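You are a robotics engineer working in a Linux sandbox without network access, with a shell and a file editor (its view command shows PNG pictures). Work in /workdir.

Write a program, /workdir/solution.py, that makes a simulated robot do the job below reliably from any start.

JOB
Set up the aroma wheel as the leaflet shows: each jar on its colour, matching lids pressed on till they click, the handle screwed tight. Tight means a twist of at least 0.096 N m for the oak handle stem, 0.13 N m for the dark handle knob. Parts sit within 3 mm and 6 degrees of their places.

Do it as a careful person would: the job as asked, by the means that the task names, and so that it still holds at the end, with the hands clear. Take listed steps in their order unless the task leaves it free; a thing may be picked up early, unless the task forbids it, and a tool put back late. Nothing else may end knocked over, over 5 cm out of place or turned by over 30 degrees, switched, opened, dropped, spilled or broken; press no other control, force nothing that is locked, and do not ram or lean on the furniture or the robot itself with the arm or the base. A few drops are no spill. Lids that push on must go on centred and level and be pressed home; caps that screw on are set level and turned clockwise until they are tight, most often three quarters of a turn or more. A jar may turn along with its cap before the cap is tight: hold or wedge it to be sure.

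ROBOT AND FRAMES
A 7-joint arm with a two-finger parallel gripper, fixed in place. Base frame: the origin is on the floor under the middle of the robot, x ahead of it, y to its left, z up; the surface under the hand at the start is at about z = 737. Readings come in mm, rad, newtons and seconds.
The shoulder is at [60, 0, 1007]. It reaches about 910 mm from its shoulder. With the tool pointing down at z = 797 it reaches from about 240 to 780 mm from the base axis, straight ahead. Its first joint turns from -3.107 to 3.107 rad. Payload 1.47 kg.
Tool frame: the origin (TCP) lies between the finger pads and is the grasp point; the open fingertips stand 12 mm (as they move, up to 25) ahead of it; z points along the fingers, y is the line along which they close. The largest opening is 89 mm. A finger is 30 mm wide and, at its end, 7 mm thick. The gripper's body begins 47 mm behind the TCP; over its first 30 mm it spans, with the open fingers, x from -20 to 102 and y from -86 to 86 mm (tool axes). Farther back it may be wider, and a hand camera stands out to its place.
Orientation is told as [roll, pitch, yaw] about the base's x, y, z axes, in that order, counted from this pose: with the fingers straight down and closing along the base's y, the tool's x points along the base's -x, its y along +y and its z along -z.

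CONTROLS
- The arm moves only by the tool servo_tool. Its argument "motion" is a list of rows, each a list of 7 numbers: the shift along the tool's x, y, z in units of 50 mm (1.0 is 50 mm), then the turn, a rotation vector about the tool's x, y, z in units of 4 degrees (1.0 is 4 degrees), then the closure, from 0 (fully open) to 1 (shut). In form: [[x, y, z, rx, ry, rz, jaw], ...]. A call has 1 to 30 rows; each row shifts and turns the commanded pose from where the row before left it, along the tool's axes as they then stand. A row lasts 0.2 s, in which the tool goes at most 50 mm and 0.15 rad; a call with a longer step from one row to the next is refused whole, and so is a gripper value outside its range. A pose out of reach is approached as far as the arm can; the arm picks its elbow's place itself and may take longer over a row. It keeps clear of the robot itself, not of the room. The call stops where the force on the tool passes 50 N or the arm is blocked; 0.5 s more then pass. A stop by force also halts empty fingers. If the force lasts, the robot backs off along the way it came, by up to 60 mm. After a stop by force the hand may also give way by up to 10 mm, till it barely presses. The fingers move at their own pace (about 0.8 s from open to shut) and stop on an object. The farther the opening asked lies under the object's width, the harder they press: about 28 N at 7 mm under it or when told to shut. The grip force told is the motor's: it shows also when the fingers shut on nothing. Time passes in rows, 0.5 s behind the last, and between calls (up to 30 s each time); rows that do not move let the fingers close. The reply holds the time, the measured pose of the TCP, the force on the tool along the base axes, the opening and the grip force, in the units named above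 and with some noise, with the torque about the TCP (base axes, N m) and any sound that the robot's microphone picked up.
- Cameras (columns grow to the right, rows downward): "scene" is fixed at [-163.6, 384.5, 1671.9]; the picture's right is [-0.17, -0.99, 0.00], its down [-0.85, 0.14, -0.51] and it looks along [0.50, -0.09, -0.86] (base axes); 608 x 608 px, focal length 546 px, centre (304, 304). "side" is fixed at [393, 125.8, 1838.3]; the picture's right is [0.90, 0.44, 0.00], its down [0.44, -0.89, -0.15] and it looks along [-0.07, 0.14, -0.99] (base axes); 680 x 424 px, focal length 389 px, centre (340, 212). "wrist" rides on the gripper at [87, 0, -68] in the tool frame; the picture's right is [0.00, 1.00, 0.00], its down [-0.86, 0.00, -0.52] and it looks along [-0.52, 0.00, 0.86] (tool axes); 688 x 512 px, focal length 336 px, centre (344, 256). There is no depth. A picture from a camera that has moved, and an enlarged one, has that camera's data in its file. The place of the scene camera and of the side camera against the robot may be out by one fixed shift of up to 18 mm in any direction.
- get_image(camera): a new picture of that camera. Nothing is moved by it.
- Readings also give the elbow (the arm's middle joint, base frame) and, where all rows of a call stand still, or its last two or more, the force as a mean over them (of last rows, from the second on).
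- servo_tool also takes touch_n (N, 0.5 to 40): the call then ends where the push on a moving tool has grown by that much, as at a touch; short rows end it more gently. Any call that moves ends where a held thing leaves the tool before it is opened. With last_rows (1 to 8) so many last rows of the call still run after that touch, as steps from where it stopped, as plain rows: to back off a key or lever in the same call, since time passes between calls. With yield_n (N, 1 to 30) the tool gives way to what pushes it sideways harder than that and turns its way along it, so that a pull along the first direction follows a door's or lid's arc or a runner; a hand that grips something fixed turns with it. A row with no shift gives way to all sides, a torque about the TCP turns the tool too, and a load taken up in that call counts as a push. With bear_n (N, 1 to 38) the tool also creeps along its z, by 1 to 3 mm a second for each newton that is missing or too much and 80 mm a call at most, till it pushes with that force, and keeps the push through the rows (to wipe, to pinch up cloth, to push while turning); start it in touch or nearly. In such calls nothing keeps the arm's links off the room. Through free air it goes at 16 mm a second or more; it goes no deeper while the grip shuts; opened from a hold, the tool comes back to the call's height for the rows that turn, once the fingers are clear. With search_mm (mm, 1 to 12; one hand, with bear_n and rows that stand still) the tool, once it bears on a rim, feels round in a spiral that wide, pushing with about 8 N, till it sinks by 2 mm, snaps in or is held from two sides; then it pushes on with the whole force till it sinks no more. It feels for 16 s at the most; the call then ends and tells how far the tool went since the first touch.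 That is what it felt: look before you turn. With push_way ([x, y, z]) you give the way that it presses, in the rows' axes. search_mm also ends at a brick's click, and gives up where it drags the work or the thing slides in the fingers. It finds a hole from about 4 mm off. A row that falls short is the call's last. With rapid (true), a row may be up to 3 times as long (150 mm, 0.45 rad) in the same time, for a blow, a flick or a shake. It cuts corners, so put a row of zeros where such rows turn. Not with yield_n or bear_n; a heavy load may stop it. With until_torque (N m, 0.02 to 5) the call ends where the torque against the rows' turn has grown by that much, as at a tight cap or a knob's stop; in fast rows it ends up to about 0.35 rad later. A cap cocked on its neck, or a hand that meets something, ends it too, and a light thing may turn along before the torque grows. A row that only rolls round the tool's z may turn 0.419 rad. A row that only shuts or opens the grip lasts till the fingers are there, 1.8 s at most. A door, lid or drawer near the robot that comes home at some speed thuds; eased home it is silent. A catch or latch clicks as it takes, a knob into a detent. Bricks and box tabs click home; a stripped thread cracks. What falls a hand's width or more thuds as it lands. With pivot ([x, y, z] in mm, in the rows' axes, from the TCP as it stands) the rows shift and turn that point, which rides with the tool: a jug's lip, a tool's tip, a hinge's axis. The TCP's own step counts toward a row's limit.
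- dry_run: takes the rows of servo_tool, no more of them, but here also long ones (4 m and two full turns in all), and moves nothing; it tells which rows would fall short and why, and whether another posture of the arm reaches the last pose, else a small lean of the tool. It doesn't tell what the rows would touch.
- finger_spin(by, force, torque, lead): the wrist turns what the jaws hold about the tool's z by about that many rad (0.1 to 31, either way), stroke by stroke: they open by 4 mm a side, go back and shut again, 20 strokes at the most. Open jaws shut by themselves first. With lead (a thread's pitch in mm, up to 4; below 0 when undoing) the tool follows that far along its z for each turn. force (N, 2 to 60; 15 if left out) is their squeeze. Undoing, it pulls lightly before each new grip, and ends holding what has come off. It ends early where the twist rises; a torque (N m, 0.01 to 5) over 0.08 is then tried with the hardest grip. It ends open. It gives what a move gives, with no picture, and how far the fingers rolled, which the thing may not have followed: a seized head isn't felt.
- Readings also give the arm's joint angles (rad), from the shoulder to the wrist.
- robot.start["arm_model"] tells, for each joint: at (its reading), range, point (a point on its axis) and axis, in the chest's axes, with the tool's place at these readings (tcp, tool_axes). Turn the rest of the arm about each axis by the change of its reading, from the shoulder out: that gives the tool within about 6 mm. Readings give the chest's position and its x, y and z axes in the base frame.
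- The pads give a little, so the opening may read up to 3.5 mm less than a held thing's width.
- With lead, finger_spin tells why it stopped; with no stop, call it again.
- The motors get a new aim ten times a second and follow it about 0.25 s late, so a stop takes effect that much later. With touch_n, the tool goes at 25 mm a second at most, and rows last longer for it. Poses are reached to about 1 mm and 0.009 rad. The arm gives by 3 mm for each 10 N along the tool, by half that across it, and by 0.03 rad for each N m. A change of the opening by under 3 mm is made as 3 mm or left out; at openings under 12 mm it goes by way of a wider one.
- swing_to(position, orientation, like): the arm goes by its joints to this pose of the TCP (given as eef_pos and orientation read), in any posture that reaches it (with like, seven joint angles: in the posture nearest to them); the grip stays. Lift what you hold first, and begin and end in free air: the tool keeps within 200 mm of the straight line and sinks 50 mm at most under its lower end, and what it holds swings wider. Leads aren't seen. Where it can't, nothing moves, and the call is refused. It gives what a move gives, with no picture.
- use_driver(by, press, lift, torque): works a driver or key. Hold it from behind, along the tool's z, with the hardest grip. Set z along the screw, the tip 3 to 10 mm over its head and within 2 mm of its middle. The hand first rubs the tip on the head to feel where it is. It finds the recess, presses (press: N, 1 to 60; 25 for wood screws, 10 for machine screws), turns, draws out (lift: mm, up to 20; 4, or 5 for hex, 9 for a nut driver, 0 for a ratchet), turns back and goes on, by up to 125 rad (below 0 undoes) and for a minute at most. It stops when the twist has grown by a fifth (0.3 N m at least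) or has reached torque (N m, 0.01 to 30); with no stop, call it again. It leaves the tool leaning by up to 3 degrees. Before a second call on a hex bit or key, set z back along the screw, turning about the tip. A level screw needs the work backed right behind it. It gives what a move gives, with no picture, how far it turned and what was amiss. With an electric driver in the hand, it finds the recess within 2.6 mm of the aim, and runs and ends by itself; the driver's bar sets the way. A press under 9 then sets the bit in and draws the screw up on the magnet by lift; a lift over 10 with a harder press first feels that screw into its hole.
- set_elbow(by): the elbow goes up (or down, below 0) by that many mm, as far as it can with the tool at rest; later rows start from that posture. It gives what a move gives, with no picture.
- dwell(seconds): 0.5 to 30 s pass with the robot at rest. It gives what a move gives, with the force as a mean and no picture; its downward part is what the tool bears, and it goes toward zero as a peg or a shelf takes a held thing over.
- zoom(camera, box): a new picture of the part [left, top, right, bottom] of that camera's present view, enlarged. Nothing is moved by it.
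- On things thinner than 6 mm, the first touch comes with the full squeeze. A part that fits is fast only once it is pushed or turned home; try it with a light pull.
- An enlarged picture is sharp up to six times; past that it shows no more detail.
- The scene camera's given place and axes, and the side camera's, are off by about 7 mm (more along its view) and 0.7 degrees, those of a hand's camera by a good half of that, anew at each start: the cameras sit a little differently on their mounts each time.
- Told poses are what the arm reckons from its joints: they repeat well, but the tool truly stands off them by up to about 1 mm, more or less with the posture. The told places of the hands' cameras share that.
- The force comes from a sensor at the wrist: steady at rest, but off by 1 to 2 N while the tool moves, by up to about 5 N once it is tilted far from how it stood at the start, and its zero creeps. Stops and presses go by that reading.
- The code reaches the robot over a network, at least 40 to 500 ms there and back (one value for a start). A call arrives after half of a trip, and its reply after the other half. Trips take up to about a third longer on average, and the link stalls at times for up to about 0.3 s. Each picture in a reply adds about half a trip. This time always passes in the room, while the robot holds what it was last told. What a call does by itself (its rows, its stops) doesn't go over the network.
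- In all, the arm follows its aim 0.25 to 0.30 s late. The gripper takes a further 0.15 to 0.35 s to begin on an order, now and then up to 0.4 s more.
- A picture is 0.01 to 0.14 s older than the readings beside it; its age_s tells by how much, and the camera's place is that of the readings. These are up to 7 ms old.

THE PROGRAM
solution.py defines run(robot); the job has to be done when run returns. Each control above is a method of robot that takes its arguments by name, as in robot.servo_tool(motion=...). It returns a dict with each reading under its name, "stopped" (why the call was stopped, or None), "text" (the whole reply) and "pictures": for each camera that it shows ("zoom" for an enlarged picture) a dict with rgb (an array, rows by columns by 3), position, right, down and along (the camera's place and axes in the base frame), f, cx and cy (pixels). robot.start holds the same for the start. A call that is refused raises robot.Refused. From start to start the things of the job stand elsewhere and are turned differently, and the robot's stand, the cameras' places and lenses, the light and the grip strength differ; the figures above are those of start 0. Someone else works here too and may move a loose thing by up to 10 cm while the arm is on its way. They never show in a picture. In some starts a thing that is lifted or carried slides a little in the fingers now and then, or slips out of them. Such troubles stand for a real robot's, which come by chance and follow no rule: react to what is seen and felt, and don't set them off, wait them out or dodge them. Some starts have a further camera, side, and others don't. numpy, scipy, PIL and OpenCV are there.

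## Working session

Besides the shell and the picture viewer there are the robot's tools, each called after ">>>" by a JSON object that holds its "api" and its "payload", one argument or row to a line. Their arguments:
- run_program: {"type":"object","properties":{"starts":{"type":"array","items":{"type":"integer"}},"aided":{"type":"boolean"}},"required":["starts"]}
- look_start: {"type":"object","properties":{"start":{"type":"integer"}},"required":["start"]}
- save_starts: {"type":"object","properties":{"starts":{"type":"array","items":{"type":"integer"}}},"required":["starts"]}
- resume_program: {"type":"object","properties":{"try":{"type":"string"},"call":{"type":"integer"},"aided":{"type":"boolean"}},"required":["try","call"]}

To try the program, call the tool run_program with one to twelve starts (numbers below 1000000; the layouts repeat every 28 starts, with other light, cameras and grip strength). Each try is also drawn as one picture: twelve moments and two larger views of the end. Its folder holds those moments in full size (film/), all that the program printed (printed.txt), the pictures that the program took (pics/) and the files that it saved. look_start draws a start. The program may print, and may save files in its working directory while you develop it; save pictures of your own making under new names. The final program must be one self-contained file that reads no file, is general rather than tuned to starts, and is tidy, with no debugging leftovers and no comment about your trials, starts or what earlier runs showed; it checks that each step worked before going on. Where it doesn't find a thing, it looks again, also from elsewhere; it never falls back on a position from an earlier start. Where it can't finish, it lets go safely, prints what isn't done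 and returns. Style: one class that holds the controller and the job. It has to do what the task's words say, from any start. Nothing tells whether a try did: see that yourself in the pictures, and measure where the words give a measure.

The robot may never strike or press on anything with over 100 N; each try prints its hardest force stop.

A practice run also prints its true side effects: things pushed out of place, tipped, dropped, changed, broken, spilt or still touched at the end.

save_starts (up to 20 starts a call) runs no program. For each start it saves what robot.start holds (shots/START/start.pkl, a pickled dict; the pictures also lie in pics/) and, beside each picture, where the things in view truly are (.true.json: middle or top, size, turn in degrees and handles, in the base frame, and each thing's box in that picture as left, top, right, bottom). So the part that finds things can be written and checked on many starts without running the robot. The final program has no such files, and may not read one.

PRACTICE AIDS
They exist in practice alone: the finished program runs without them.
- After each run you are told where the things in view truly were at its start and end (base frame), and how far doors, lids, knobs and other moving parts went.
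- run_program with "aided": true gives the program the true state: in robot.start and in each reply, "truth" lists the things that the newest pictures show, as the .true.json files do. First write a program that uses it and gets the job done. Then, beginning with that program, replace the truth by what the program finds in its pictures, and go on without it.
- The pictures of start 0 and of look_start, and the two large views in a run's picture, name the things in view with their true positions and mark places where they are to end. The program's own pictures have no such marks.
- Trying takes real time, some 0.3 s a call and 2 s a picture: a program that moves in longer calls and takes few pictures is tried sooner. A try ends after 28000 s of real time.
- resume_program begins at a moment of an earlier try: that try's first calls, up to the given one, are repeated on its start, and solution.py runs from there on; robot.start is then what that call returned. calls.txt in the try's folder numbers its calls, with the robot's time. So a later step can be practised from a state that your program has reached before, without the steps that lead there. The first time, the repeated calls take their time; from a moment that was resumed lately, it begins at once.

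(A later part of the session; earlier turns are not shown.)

```bash
cd /workdir && sed -n 961,1300p solution.py
```

```text
        """How far the points are from the leaflet and the room under and behind it."""
        middle, back = self.leaflet
        offset = points - middle
        ahead = offset[..., 2] * np.cos(LEAFLET_SLOPE) - offset @ back * np.sin(LEAFLET_SLOPE)
        beside = np.abs(offset @ np.cross(UP, back)) - LEAFLET_WIDTH / 2
        return np.maximum.reduce([ahead, beside, offset[..., 2] - LEAFLET_LENGTH * np.sin(LEAFLET_SLOPE)])

    def find_bounds(self, views):
        """Notes the room that is sure to be free of walls: over the table's wood and from there to the robot."""
        cells = self.grid(self.hub, 800, 5.0)
        wood = (self.table_map(views, cells, "wood") > 0.4).astype(np.uint8)
        _, labels, boxes, _ = cv2.connectedComponentsWithStats(cv2.morphologyEx(wood, cv2.MORPH_OPEN, np.ones((7, 7))))
        large = boxes[:, cv2.CC_STAT_AREA] > 1000
        points = [cells[(labels > 0) & large[labels]], SHOULDER + level(np.arange(12) * np.pi / 6) * 400]
        self.bounds = ConvexHull(np.vstack(points)[:, :2]).equations

    def wall_room(self, position, axes):
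        """How far the hand and wrist stay within the room that is sure to be free of walls and the robot's mast."""
        arm = posture(position, axes)
        joints = np.vstack([position + np.array([[0, 0, -60], [35, 0, -80]]) @ axes.T, arm.flange, arm.wrist])
        from_mast = (MAST_BEARING - bearing((joints - SHOULDER).T).max()) * 300
        return min(from_mast, -(joints[:, :2] @ self.bounds[:, :2].T + self.bounds[:, 2]).max() - LINK_RADIUS)

    def off_the_walls(self, position, axes):
        """The pose, swung round the robot's base toward the wheel as far as the walls call for."""
        while self.wall_room(position, axes) < 0:
            astray = wrap(bearing(self.hub - SHOULDER) - bearing(position - SHOULDER))
            if abs(astray) < 0.02:
                break
            spin = turn(UP * 0.01 * np.sign(astray))
            position, axes = SHOULDER + spin @ (position - SHOULDER), spin @ axes
        return position, axes

    # ------------------------------------------------------------------ keeping track

    def loose_parts(self):
        return [part for part in self.parts if not part.fitted and (self.held is None or part is not self.held.part)]

    def sweep(self, offset=0.0):
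        """Wide views all along the table: a far row, a near one, and two along its near edge."""
        self.ask_opening(NARROW_OPENING)
        ahead = bearing(self.hub - SHOULDER) + offset
        way = -1 if bearing(self.position - SHOULDER) > ahead else 1
        return ([self.look_over(ahead + way * side, 610) for side in (-0.8, -0.4, 0.0, 0.4, 0.8)]
                + [self.look_over(ahead + way * side, 440) for side in (0.6, 0.0, -0.6)]
                + [self.look_at(self.on_table(ahead + way * side, 380), ahead - way * side * 4, 0.25, 400)
                   for side in (-0.3, 0.3)])

    def is_gone(self, part, views):
        """Whether views from above show that a part is no longer at its place on the table."""
        if part.foot is None or self.is_on_wheel(part.kind, part.foot, part.axis):
            return False
        views = [view for view in views if unit(view.origin - part.foot)[2] > 0.65
                 and self.in_sight(view, part.kind, part.foot, part.axis) == 1]
        return bool(views) and self.likeness(part, views, part.foot[None], part.axis)[0] < 0.3

    def take_stock(self, views, searches=(), known=None, least=0.0):
        """Carries out the searches (part, centre, reach) and finds the parts that are no longer in place.

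        Those that show most plainly are noted first, so that they are not taken for others, and upright jars
        sooner, since from above they look like lids.
        """
        def precedence(sighting):
            (merit, _, axis), part, _ = sighting
            return -merit - 0.3 * (merit > 0 and part.kind == "jar" and axis[2] > 0.97)

        searches = list(searches) + [(part, part.foot, 160) for part in self.loose_parts()
                                     if part is not known and self.is_gone(part, views)]
        sightings = [(self.sight(part, views, *area), part, area) for part, *area in searches]
        for (merit, foot, axis), part, area in sorted(sightings, key=precedence):
            if merit and not self.is_vacant(middle_of(part.kind, foot, axis), part):
                merit, foot, axis = self.sight(part, views, *area)
            if merit > least:
                part.foot, part.axis = foot, axis

    def survey(self):
        """Finds the wheel, calibrates the hand camera on it, and finds the leaflet and the parts."""
        self.ask_opening(FULL_OPENING)
        self.find_wheel()
        top, outward = self.hub + UP * WHEEL_HEIGHT, bearing(self.hub - SHOULDER)
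        near_views = [self.look_at(top, outward + side, lean, 235)
                      for side, lean in ((1.6, 0.0), (0.8, 0.4), (0.0, 0.0), (-1.6, 0.0))]
        wide_views = self.sweep()
        if not self.calibrate(near_views, wide_views[:-2]):
            self.camera_error, self.table = np.zeros(6), NOMINAL_TABLE
            raise RuntimeError("the pictures of the wheel do not agree")
        for view in wide_views:
            self.mount(view, self.camera_error)
        self.learn_wood(near_views)
        self.learn_wheel(near_views)
        self.find_leaflet(wide_views)
        self.find_bounds(wide_views)
        self.take_stock(wide_views, [(part, self.hub, 640) for part in self.parts])
        places = [part.foot for part in self.parts if part.foot is not None]
        places += list(self.hub + level(np.arange(12) * np.pi / 6) * WHEEL_RADIUS)
        self.work_area = cv2.convexHull(np.array([place[:2] for place in places], dtype=np.float32))

    def look_for(self, part):
        """Looks for a part that is not where it was thought to be: round the hand, on the wheel, all over the table.

        A faint sighting counts only after a first round has brought no plain one.
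        """
        centre = self.position
        self.ask_opening(NARROW_OPENING)
        radius = np.clip(span(centre - SHOULDER), 400, 640)
        views = [self.look_over(bearing(centre - SHOULDER) + side, radius) for side in (-0.2, 0.2)]
        self.take_stock(views, [(part, centre, 300)], least=PLAIN_MERIT)
        for offset, least in ((0.2, PLAIN_MERIT), (-0.2, 1.2), (0.0, 0.0)):
            if part.foot is not None:
                return
            self.look_for_wheel()
            self.find_on_wheel(part, [self.look_beside(self.hub, aside + 100 * offset, short)
                                      for aside, short in WHEEL_VIEWPOINTS], max(least, 1.35))
            if part.foot is None:
                alike = [other for other in self.loose_parts() if other.foot is None or other.colour == part.colour]
                for other in alike:
                    other.foot = None
                self.take_stock(self.sweep(offset), [(other, self.hub, 700) for other in alike], least=least)
        if part.foot is None:
            raise LookupError(f"the {part.name} is nowhere to be seen")

    def inspect(self, part):
        """Looks closely at a part on the table, from two sides and from above."""
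        middle = middle_of(part.kind, part.foot, part.axis)
        surround = middle + level(np.arange(8) * np.pi / 4) * height_of(part.kind) * 0.6
        self.ask_opening(NARROW_OPENING)
        self.settle(part, [self.magnify(self.look_beside(middle, *offset), surround)
                           for offset in ((-190, 170), (190, 170), (0, 30))])

    def seat(self, colour):
        """The middle of that colour's ring, on the wheel's face."""
        angle = self.wheel_yaw + (SECTORS.index(colour) + 0.5) * np.pi / 4
        return self.hub + level(angle) * SEAT_CIRCLE + UP * WHEEL_HEIGHT

    def home(self, part):
        """Where the part's foot belongs."""
        if part.kind in HANDLE_LEVELS:
            return self.hub + UP * HANDLE_LEVELS[part.kind]
        return self.seat(part.colour) + UP * (LID_LEVEL if part.kind == "lid" else 0)

    def track_wheel(self, view, pose=None):
        """Refits the wheel to what the view shows of its print. Tells whether it was about where expected."""
        pose = np.r_[self.hub + UP * WHEEL_HEIGHT, self.wheel_yaw] if pose is None else pose
        view = SimpleNamespace(**{**vars(view), "clear": self.clear_of_parts(view)})
        expected = self.sample(view.clear, self.project(view, self.wheel_print(pose)[0][None])).sum()
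        pose, agreeing = self.fit_wheel(view, pose, (8, 5, 3, 2))
        if agreeing < max(50, 0.5 * expected):
            return False
        self.hub, self.wheel_yaw = np.r_[pose[:2], self.table], pose[3]
        for part in self.parts:
            if part.fitted:
                part.foot = self.home(part)
        return True

    def look_for_wheel(self):
        for side in (0.0, 0.25, -0.25):
            view = self.look_at(self.hub, bearing(self.hub - SHOULDER) + side, 0.4, 380)
            _, middle, yaw = self.spot_wheel([view], self.hub, 280, 2.0)
            if self.track_wheel(view, np.r_[middle, yaw]):
                return
        raise RuntimeError("the wheel was lost from sight")

    def is_holding(self):
        return self.held is not None and self.reply["finger_force"] > 5 and self.opening > 3

    def held_pose(self):
        """The held part's foot and axis in the base frame."""
        return self.position + self.axes @ self.held.foot, self.axes @ self.held.axis

    def view_of_held(self, view):
        close = self.magnify(view, self.outline(self.held.part.kind, *self.held_pose(), view.origin)[0])
        close.clear[:] = 1
        return close

    def track_held(self, view):
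        """Measures how the held part has slid and swung in the fingers; a big change has to show plainly."""
        if not self.is_holding():
            raise RuntimeError(f"the {self.held.part.name} is not in the fingers")
        kind, (foot, axis) = self.held.part.kind, self.held_pose()
        close, hinge = [self.view_of_held(view)], self.axes[:, 1]
        slides = np.arange(0, min(31, height_of(kind)), 6)

        def merit(fit):
            return fit[2] - abs(fit[0][2] - foot[2]) / 200 - min(0.12, np.linalg.norm(fit[1] - axis) * 5)

        slid = [self.fit_part(close, kind, foot - UP * slide, axis, [UP, hinge * 0.4]) for slide in slides]
        best = max(slid, key=merit)
        if best[2] < 0.5:
            centred = foot + hinge * (hinge @ (best[0] - foot))
            pads = centred + axis * (axis @ (self.position + self.axes[:, 2] * 15 - foot))
            swung = [(pads + spin @ (centred - pads) - UP * slide, spin @ axis)
                     for spin in turn(hinge * np.arange(-0.4, 0.5, 0.2)[:, None]) for slide in slides]
            best = max([best] + [self.fit_part(close, kind, *pose, UP, hinge, pads) for pose in swung], key=merit)
        if best[2] > 0.42:
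            self.held.foot, self.held.axis = self.axes.T @ (best[0] - self.position), self.axes.T @ best[1]

    # ------------------------------------------------------------------ planning

    def moving_points(self, opening):
        """Points on the hand and on what it holds, also once that has slid, in the tool frame."""
        points = [hand_points(round(opening))]
        if self.held:
            kind, foot, axis = self.held.part.kind, self.held.foot, self.held.axis
            points += [self.body_points(kind, foot - axis * slide, axis) for slide in (0, min(12, height_of(kind) / 4))]
        return np.vstack(points)

    def room(self, points, ignore=None):
        """How far each point is from the wheel, the leaflet and the parts."""
        bodies = [(self.seat(colour), UP, SEAT_RADIUS, SEAT_HEIGHT) for colour in SECTORS]
        bodies += [(part.foot + part.axis * piece[0][1], part.axis, max(piece)[0], piece[-1][1] - piece[0][1])
                   for part in self.parts if part.foot is not None and part is not ignore
                   for piece in SHAPES[part.kind]]
        low, high = points.min(axis=0) - 130, points.max(axis=0) + 130
        gaps = [cylinder_distance(points, *body) for body in bodies if (low < body[0]).all() and (body[0] < high).all()]
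        gaps += [cylinder_distance(points, self.hub, UP, WHEEL_RADIUS, WHEEL_HEIGHT), self.leaflet_distance(points)]
        return np.min(gaps, axis=0)

    def clearance(self, position, axes, opening, part):
        """The least room round the hand and forearm at work on a part; below zero where the pose cannot be taken."""
        arm, local = posture(position, axes), hand_points(round(opening))
        links = [arm.flange, arm.wrist] + [arm.wrist - arm.forearm * length for length in (70, 140)]
        points = np.vstack([position + local @ axes.T, links])
        if not (arm.easy and posture(position + UP * 70, axes).easy) or points[:, 2].min() < self.table - 3:
            return -100.0
        margins = np.r_[np.where(local[:, 2] < -30, 3.0, 0.0), np.full(len(links), LINK_RADIUS)]
        over_table = (points[:, 2] - self.table - margins)[margins > 0]
        lifts = (0, 25, 50, 75) if span(position - self.hub) < WHEEL_RADIUS else (0,)
        room = min((self.room(points + UP * lift, part) - margins).min() for lift in lifts)
        return min(room, over_table.min(), self.wall_room(position, axes))

    @staticmethod
    def standing_grasp(part, heading, lean, shift):
        """The tool pose that takes a standing part by its wall; leaning fingers take a low one at their corners."""
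        axes, base = hand_axes(heading, lean), part.foot + part.axis * height_of(part.kind) * (part.axis[2] < 0)
        aside = shift or (-10 * np.tan(lean) if height_of(part.kind) > 40 else min(11.0, 35 * lean))
        height = max(GRIP_LEVELS[part.kind], min(2.0, GRIP_LEVELS[part.kind]) + (15 - aside) * np.sin(lean))
        return base + UP * height - axes @ [-aside, 0, tip_ahead(2 * radius_of(part.kind))], axes

    def standing_grasps(self, part):
        """Each (merit, pose, opening) for a standing part; leaning or off centre only where that is called for."""
        outward, width = bearing(part.foot - SHOULDER), 2 * radius_of(part.kind)
        options, most_room, leans = [], 0.0, (0.0, 0.2, 0.35, 0.5, 0.65, 0.8, 0.95)
        for shift, lean in product((0.0, 11.0, -11.0), leans):
            for roll in np.arange(-2.7, 2.71, 0.15):
                pose = self.standing_grasp(part, outward + roll, lean, shift)
                for gap in (18, 9):
                    room = min(self.clearance(*pose, width + gap, part), gap / 2 + 1)
                    most_room = max(most_room, room)
                    if room > 0.5:
                        options.append((room - abs(roll) * 0.8 - lean * 4 - abs(shift) / 4, pose, width + gap))
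            if most_room > 3.5 and (part.axis[2] > 0 or lean == leans[-1]):
                break
        return options

    @staticmethod
    def lying_grasp(part, axes, depth=12.0):
        """The tool position that takes a lying part by its wall or ends, with the tips clear of what it lies on."""
        width, middle = breadth(part.kind, part.axis, axes[:, 1]), middle_of(part.kind, part.foot, part.axis)
        by_ends = abs(part.axis @ axes[:, 1]) > 0.7
        centre = middle if by_ends else part.foot + part.axis * LYING_GRIP_LEVELS[part.kind]
        centre = centre + axes[:, 0] * 11 * axes[2, 0]
        tips = centre + np.array([(x, y, 0) for x in (-16, 16) for y in (-width / 2 - 13, width / 2 + 13)]) @ axes.T
        floor = middle[2] - breadth(part.kind, part.axis, UP) / 2
        depth = min(depth, (tips[:, 2].min() - floor - 1.8) / -axes[2, 2])
        if part.axis @ axes[:, 2] < -0.5:
            centre = centre - part.axis * min(0.0, ((tips + axes[:, 2] * depth - part.foot) @ part.axis).min())
        return centre + axes[:, 2] * (depth - tip_ahead(width)) if depth > 2 else None

    def lying_grasps(self, part):
        """Each (merit, pose, opening) for a lying part, best pitched toward its top and not swayed round its axis."""
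        ways = [(0.0, sway) for sway in np.radians([0, 10, -10, 18, -18])]
        if height_of(part.kind) < FULL_OPENING - 20:
            ways.append((np.pi / 2, 0.0))
        options = []
        for (skew, sway), pitch, roll in product(ways, np.radians(np.arange(-55, 66, 10)), (0.0, np.pi)):
            axes = turn(part.axis * sway) @ hand_axes(bearing(-part.axis) + skew, pitch) @ turn(UP * roll)
            awkward = abs(pitch) + 1 if skew else abs(pitch - 0.75) + 2 * abs(sway)
            for depth, gap in ((12.0, 14), (3.0, 9)):
                position, opening = self.lying_grasp(part, axes, depth), breadth(part.kind, part.axis, axes[:, 1]) + gap
                room = -np.inf if position is None else self.clearance(position, axes, opening, part)
                if room > 1:
                    options.append((min(room, 10) + 2 * depth - 10 * awkward, (position, axes), opening))
                    break
        return options

    def free_spots(self, near):
        """Places on the table, among where the parts were laid out, with the most room first."""
        cells = self.grid(self.hub, 460, 20.0).reshape(-1, 3)
        radii = span(cells - SHOULDER)
        inside = np.array([cv2.pointPolygonTest(self.work_area, tuple(cell[:2]), True) > 20 for cell in cells])
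        cells = cells[inside & (radii > 330) & (radii < 660)]
        room = self.room(cells + UP * 10)
        toward_mast = np.maximum(0, bearing((cells - SHOULDER).T) - MAST_BEARING / 2)
        order = np.argsort(span(cells - near) / 15 + 150 * toward_mast - np.minimum(room, 85))
        spots = []
        for cell in cells[order[room[order] > 35]]:
            if all(span(cell - spot) > 45 for spot in spots):
                spots.append(cell)
        return spots[:10]

    @staticmethod
    def pose_for(hold, foot, axis, heading):
        """The tool pose, turned least from pointing down with that heading, that puts a held part so."""
        axes = hand_axes(heading)
        axes = turn(turn_between(axes @ hold.axis, axis)) @ axes
        return foot - axes @ hold.foot, axes

    @staticmethod
    def hold_of(part, position, axes):
        return SimpleNamespace(part=part, foot=axes.T @ (part.foot - position), axis=axes.T @ part.axis)

    def can_be_raised(self, part, foot, axis):
        """Whether the part, once laid down so, leaves room for the pitched grasp that stands it up."""
        laid = SimpleNamespace(kind=part.kind, foot=foot, axis=axis)
        poses = [hand_axes(bearing(-axis), np.radians(45)) @ turn(UP * roll) for roll in (0.0, np.pi)]
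        poses = [(self.lying_grasp(laid, axes), axes) for axes in poses]
        return any(position is not None and self.clearance(position, axes, 2 * radius_of(part.kind) + 14, part) > 5
                   for position, axes in poses)

    def plan_set_down(self, hold, spots, attitude):
        """The tool pose that puts a part, so held, on one of the spots: upright (1), lying (0) or upside down (-1)."""
        kind, best = hold.part.kind, (-np.inf, None)
        for rank, spot in enumerate(spots):
            outward = bearing(spot - SHOULDER)
            for heading in outward + np.arange(-3.0, 3.1, 0.3):
                axis = UP * attitude if attitude else level(bearing(hand_axes(heading) @ hold.axis))
                if abs(axis @ level(outward)) > 0.4:
                    continue
                foot = spot + (UP * breadth(kind, axis, UP) - axis * height_of(kind)) / 2
                position, axes = self.pose_for(hold, foot, axis, heading)
                room = min(self.clearance(position, axes, breadth(kind, axis, axes[:, 1]) + 20, hold.part),
                           self.room(foot + axis * height_of(kind) * [[0], [1]], hold.part).min() - radius_of(kind))
                merit = min(room, 20) - rank - abs(posture(position, axes).roll)
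                if room > 4 and merit > best[0] and not attitude and not self.can_be_raised(hold.part, foot, axis):
                    merit -= 25
                if room > 4 and merit > best[0]:
                    best = (merit, (position, axes))
            if best[0] > 16 - rank:
                break
        return best[1]
```

```bash
cd /workdir && sed -n 1301,1620p solution.py
```

```text
    def plan_grasp(self, part):
        """The best pose and opening to take a part, if possible such that it can be put down more upright."""
        options = self.standing_grasps(part) if stands(part.axis) else self.lying_grasps(part)
        if not options:
            return None
        options.sort(key=lambda option: -option[0])
        attitude = round(part.axis[2])
        if attitude < 1:
            spots, tried = self.free_spots(part.foot), set()
            for _, pose, opening in options:
                hold = self.hold_of(part, *pose)
                way = tuple(hold.axis.round(2))
                if way not in tried and self.plan_set_down(hold, spots, attitude + 1):
                    return pose, opening
                tried.add(way)
        return options[0][1:]

    # ------------------------------------------------------------------ taking and putting

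    def reach_for(self, part, pose, opening):
        """Puts the open fingers round a loose part after a fresh look at it. Tells whether that worked."""
        position, axes = pose
        hold, foot, axis = self.hold_of(part, position, axes), part.foot, part.axis
        self.straighten_arm()
        self.ask_opening(opening)
        above = self.over_things(position, axes)[0][2] - position[2]
        self.arrive(position + UP * above, axes)
        view = self.shoot()
        if not self.is_on_wheel(part.kind, foot, axis) and not self.find_again(part, view):
            return False
        self.take_stock([view], known=part)
        if span(part.foot - foot) > 10 or part.axis @ axis < 0.98:
            return False
        axes = turn(turn_between(axis, part.axis)) @ axes
        position = part.foot - axes @ hold.foot
        if self.clearance(position, axes, opening, part) < -1:
            return False
        self.move(position + UP * (above - 8), axes)
        if part.kind == "collar" and self.feel(position - UP * 10, axes, 4, step=3):
            if self.position[2] < position[2] + 2.5:
                self.rise(GRIP_LEVELS["collar"])
                return True
        elif not self.feel(position, axes, 6, step=5) or self.position[2] < position[2] + 2.5:
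            return True
        part.foot = None
        self.move(position + UP * above, axes)
        return False

    def pick(self, part):
        """Takes a loose part and measures how it sits in the fingers."""
        for _ in range(6):
            self.wary |= part.foot is None or part.axis[2] < 0.97
            if part.foot is None:
                self.look_for(part)
            if self.wary and not self.is_on_wheel(part.kind, part.foot, part.axis):
                self.inspect(part)
            if part.foot is None:
                continue
            grasp = self.plan_grasp(part)
            if grasp is None:
                self.make_room(part)
            elif self.reach_for(part, *grasp):
                break
        else:
            raise RuntimeError(f"the fingers did not get round the {part.name}")
        closing = self.aim[1][:, 1]
        width = height_of(part.kind) if abs(closing @ part.axis) > 0.7 else 2 * radius_of(part.kind)
        self.grip(width - 10)
        if abs(self.opening + 1 - width) > 3.5:
            self.grip(max(width, self.opening) + 14)
            part.foot = None
            raise RuntimeError(f"the fingers missed the {part.name}")
        part.foot = part.foot + closing * (closing @ (self.position - middle_of(part.kind, part.foot, part.axis)))
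        self.held = self.hold_of(part, self.position, self.axes)
        foot, axis, agreement = self.fit_resting(self.view_of_held(self.shoot()), part.kind, part.foot, part.axis)
        if agreement > 0.5:
            part.foot, part.axis = foot, axis
        self.held, part.foot = self.hold_of(part, self.position, self.axes), None

    def make_room(self, part):
        """Moves the nearest loose part, or a jar from the wheel, away from a part that the fingers cannot get round."""
        others = [other for other in self.parts
                  if other is not part and other.foot is not None and (not other.fitted or "jar" in other.kind)]
        for other in sorted(others, key=lambda other: span(other.foot - part.foot)):
            if span(other.foot - part.foot) < (75 if other.fitted else 130) and self.plan_grasp(other):
                other.fitted = False
                self.pick(other)
                self.set_down()
                if self.is_on_wheel(part.kind, part.foot, part.axis):
                    part.foot = None
                return
        part.foot = None
        raise RuntimeError(f"there is no room to take the {part.name}")

    def release(self, gap):
        """Opens by that much and notes where the part is left."""
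        part = self.held.part
        part.foot, part.axis = self.held_pose()
        self.held = None
        self.grip(self.opening + gap)

    def set_down(self):
        """Puts the held part on a free spot within easy reach, as upright as the hold allows."""
        part, spots = self.held.part, self.free_spots(self.position)
        pose = next(filter(None, (self.plan_set_down(self.held, spots, attitude) for attitude in (1, 0, -1))), None)
        if pose is None:
            raise RuntimeError(f"there is no room to set the {part.name} down")
        position, axes = pose
        foot, axis = position + axes @ self.held.foot, axes @ self.held.axis
        self.arrive(position + UP * 50, axes)
        view = self.shoot()
        self.take_stock([view])
        if self.room(self.body_points(part.kind, foot, axis)).min() < 5:
            raise RuntimeError("the spot is no longer free")
        self.track_held(view)
        righted = turn(turn_between(axes @ self.held.axis, axis)) @ axes
        if self.clearance(foot - righted @ self.held.foot, righted, self.opening + 20, part) > 0:
            axes = righted
        position = foot - axes @ self.held.foot
        self.move(position + UP * 20, axes)
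        if not self.feel(position - UP * 35, axes, 4):
            raise RuntimeError(f"the {part.name} did not meet the table")
        self.release(20)
        part.foot, part.axis = foot, axis
        self.rise(25)

    def hangs_true(self):
        """Whether the held part hangs straight enough under the hand to be fitted."""
        tilt, offset = (0.07, 3.0) if self.held.part.kind in TIGHT else (0.14, 8.0)
        return self.held.axis[2] < -np.cos(tilt) and span(self.held.foot) < offset

    def take_upright(self, part):
        """Ends holding the part from straight above, by way of the table if it lay or was too far for that."""
        for _ in range(7):
            self.pick(part)
            if self.hangs_true():
                return
            self.set_down()
        raise RuntimeError(f"the {part.name} would not stand")

    # ------------------------------------------------------------------ fitting

    def fitting_heading(self, part):
        """Which way the camera points while the part is put in place: away from the handle where it can."""
        home = self.home(part)
        outward = bearing(home - SHOULDER)
        if part.kind in HANDLE_LEVELS:
            return outward
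        return outward + np.clip(wrap(bearing(home - self.hub) - outward), 0.1 - ROLL_LIMIT, ROLL_LIMIT - 0.1)

    def fitting_pose(self, part, height):
        """The tool pose that has the held part that high over its place."""
        return self.pose_for(self.held, self.home(part) + UP * height, UP, self.fitting_heading(part))

    def pressing_pose(self, part, height):
        """The tool pose that has the nearly shut fingertips that high over the top of the part in its place."""
        top = self.home(part) + UP * height_of(part.kind)
        return top + UP * (tip_ahead(NARROW_OPENING) + height), hand_axes(self.fitting_heading(part))

    def hover(self, pose_over, part, height):
        """Goes over the part's place and measures the wheel from there. Gives the view."""
        for _ in range(3):
            self.arrive(*pose_over(part, height))
            view = self.shoot()
            if self.track_wheel(view):
                return view
            self.look_for_wheel()
        raise RuntimeError("the wheel was lost from sight")

    def insert(self, part):
        """Lowers the held part into its place, feeling round for the way in where it lands on a rim."""
        entry, rest = ENTRY_DEPTHS[part.kind], FASTENING_DEPTHS[part.kind]
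        self.track_held(self.hover(self.fitting_pose, part, entry + min(35, height_of(part.kind) + 10)))
        if not self.hangs_true():
            raise RuntimeError(f"the {part.name} has swung in the fingers")
        for height in (11, 4):
            self.move(*self.fitting_pose(part, entry + height), share=0.7)
        unloaded = self.force[2]
        self.feel(*self.fitting_pose(part, rest - 16), 8)
        if self.held_pose()[0][2] - self.home(part)[2] > rest + 2.2:
            self.follow([self.aim] * 3, bear_n=10, search_mm=4)
            self.correct_aim(1.0)
            self.follow([(self.position + UP * max(0.0, self.force[2] - unloaded) / ARM_STIFFNESS, self.axes)])
            self.correct_aim(1.0)
            if self.held_pose()[0][2] - self.home(part)[2] > rest + 3:
                self.track_held(self.shoot())
        if not (self.clicked or self.is_inserted(part)):
            raise RuntimeError(f"the {part.name} did not go into its place")

    def is_inserted(self, part):
        astray = self.held_pose()[0] - self.home(part) - UP * FASTENING_DEPTHS[part.kind]
        return self.is_holding() and -8 < astray[2] < 3 and span(astray) < 7

    def spin(self, angle, **options):
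        """Turns what is between the fingers along its thread, clockwise above zero. Tells whether it got tight."""
        lead = THREAD_PITCH if angle > 0 else -THREAD_PITCH
        stopped = self.read(self.robot.finger_spin(by=angle, force=20, lead=lead, **options))
        self.correct_aim(1.0)
        if self.opening < 3:
            raise RuntimeError("there is nothing between the fingers")
        self.ask_opening(self.opening - 10 if self.is_holding() else self.opening)
        return "torque asked for" in (stopped or "")

    def screw(self, part):
        """Turns the held part till the twist is well over what counts as tight; undoes it where it binds early."""
        expected = FASTENING_DEPTHS[part.kind] / THREAD_PITCH * 2 * np.pi
        turned, tight = 0.0, False
        while not tight and turned < expected + 10:
            tight = self.spin(13.0, torque=TIGHT[part.kind] * TIGHT_MARGIN)
            turned += max(1.0, self.reply["fingers rolled"])
        if tight and turned > expected / 2:
            self.held = None
            return
        for _ in range(6):
            self.spin(-13.0)
            if self.is_holding():
                break
        raise RuntimeError(f"the {part.name} did not screw on")

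    def press(self, part):
        """Presses on the placed part with the fingertips till it is home, which for a lid is till it clicks."""
        self.move(*self.pressing_pose(part, 20))
        self.ask_opening(NARROW_OPENING if part.kind == "collar" else 0)
        self.hover(self.pressing_pose, part, 30)
        self.move(*self.pressing_pose(part, 16))
        (seated, axes), unloaded = self.pressing_pose(part, 0), self.force
        if not self.feel(seated - UP * 9, axes, 5) or self.position[2] < seated[2] - 4:
            part.foot = None
            raise RuntimeError(f"the {part.name} is not at its place")
        touch, hardest = self.position, HARDEST_PRESS if part.kind == "lid" else 10.0
        for _ in range(14):
            load = self.force - unloaded
            if self.clicked if part.kind == "lid" else self.position[2] < seated[2] + 3:
                return
            sideways = (load / 3 + touch - self.position)[:2]
            step = np.r_[sideways, -min(5.0, (hardest + 5 - load[2]) / 3.3)]
            if load[2] > hardest:
                break
            self.follow(self.line(self.aim, (self.aim[0] + step, axes), 2.5))
        part.foot = self.home(part) + UP * (touch[2] - seated[2])
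        raise RuntimeError(f"the {part.name} did not go home")

    # ------------------------------------------------------------------ the job

    def fit(self, part):
        """Takes the part and fastens it in its place; first puts back the jars that had to make room for that."""
        self.take_upright(part)
        lifted_out = [other for other in self.loose_parts() if other.step < part.step]
        if lifted_out:
            self.set_down()
            for other in lifted_out:
                self.fit(other)
            self.take_upright(part)
        self.clicked = False
        if not self.is_inserted(part):
            self.insert(part)
        if part.kind in TIGHT:
            self.screw(part)
        else:
            self.release(9)
            self.press(part)
        part.fitted, part.foot, part.axis = True, self.home(part), UP
        if part.kind == "lid":
            self.parts = [other for other in self.parts if other is not part]
            next(other for other in self.parts if other.colour == part.colour).kind = "closed jar"
        self.rise(max(0.0, self.pressing_pose(part, 20)[0][2] - self.position[2]))

    def recover(self):
        """Gets the hand empty and clear after a step went wrong."""
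        if not self.is_holding():
            self.held = None
        if self.position[2] < self.table + 200:
            self.rise(40)
        if self.held:
            self.set_down()

    def stand_clear(self):
        """Lets go of anything still held, once it rests on something, and takes the hand away."""
        if self.is_holding():
            self.feel(np.r_[self.position[:2], self.table], self.aim[1], 4)
            self.release(20)
        self.travel(*self.rest_pose())
        self.grip(FULL_OPENING)

    def persist(self, step, *arguments):
        """Tries a step till it works, a few times at the most. Tells whether it did."""
        for attempt in range(8):
            try:
                self.wary = attempt > 0
                if attempt or self.held:
                    self.recover()
                step(*arguments)
                return True
            except LookupError as trouble:
                print(f"Giving up: {trouble}")
                break
            except (RuntimeError, ValueError, cv2.error, self.robot.Refused) as trouble:
                print(f"Trying again: {trouble}")
                if self.hard_stops > 2:
                    break
        return False

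    def run(self):
        if self.persist(self.survey):
            for part in self.parts:
                if not self.persist(self.fit, part):
                    break
        self.persist(self.stand_clear)
        missing = [part.name for part in self.parts if not part.fitted]
        print(f"Not fitted: {', '.join(missing)}" if missing else "The aroma wheel is set up.")


def run(robot):
    AromaWheelJob(robot).run()
```

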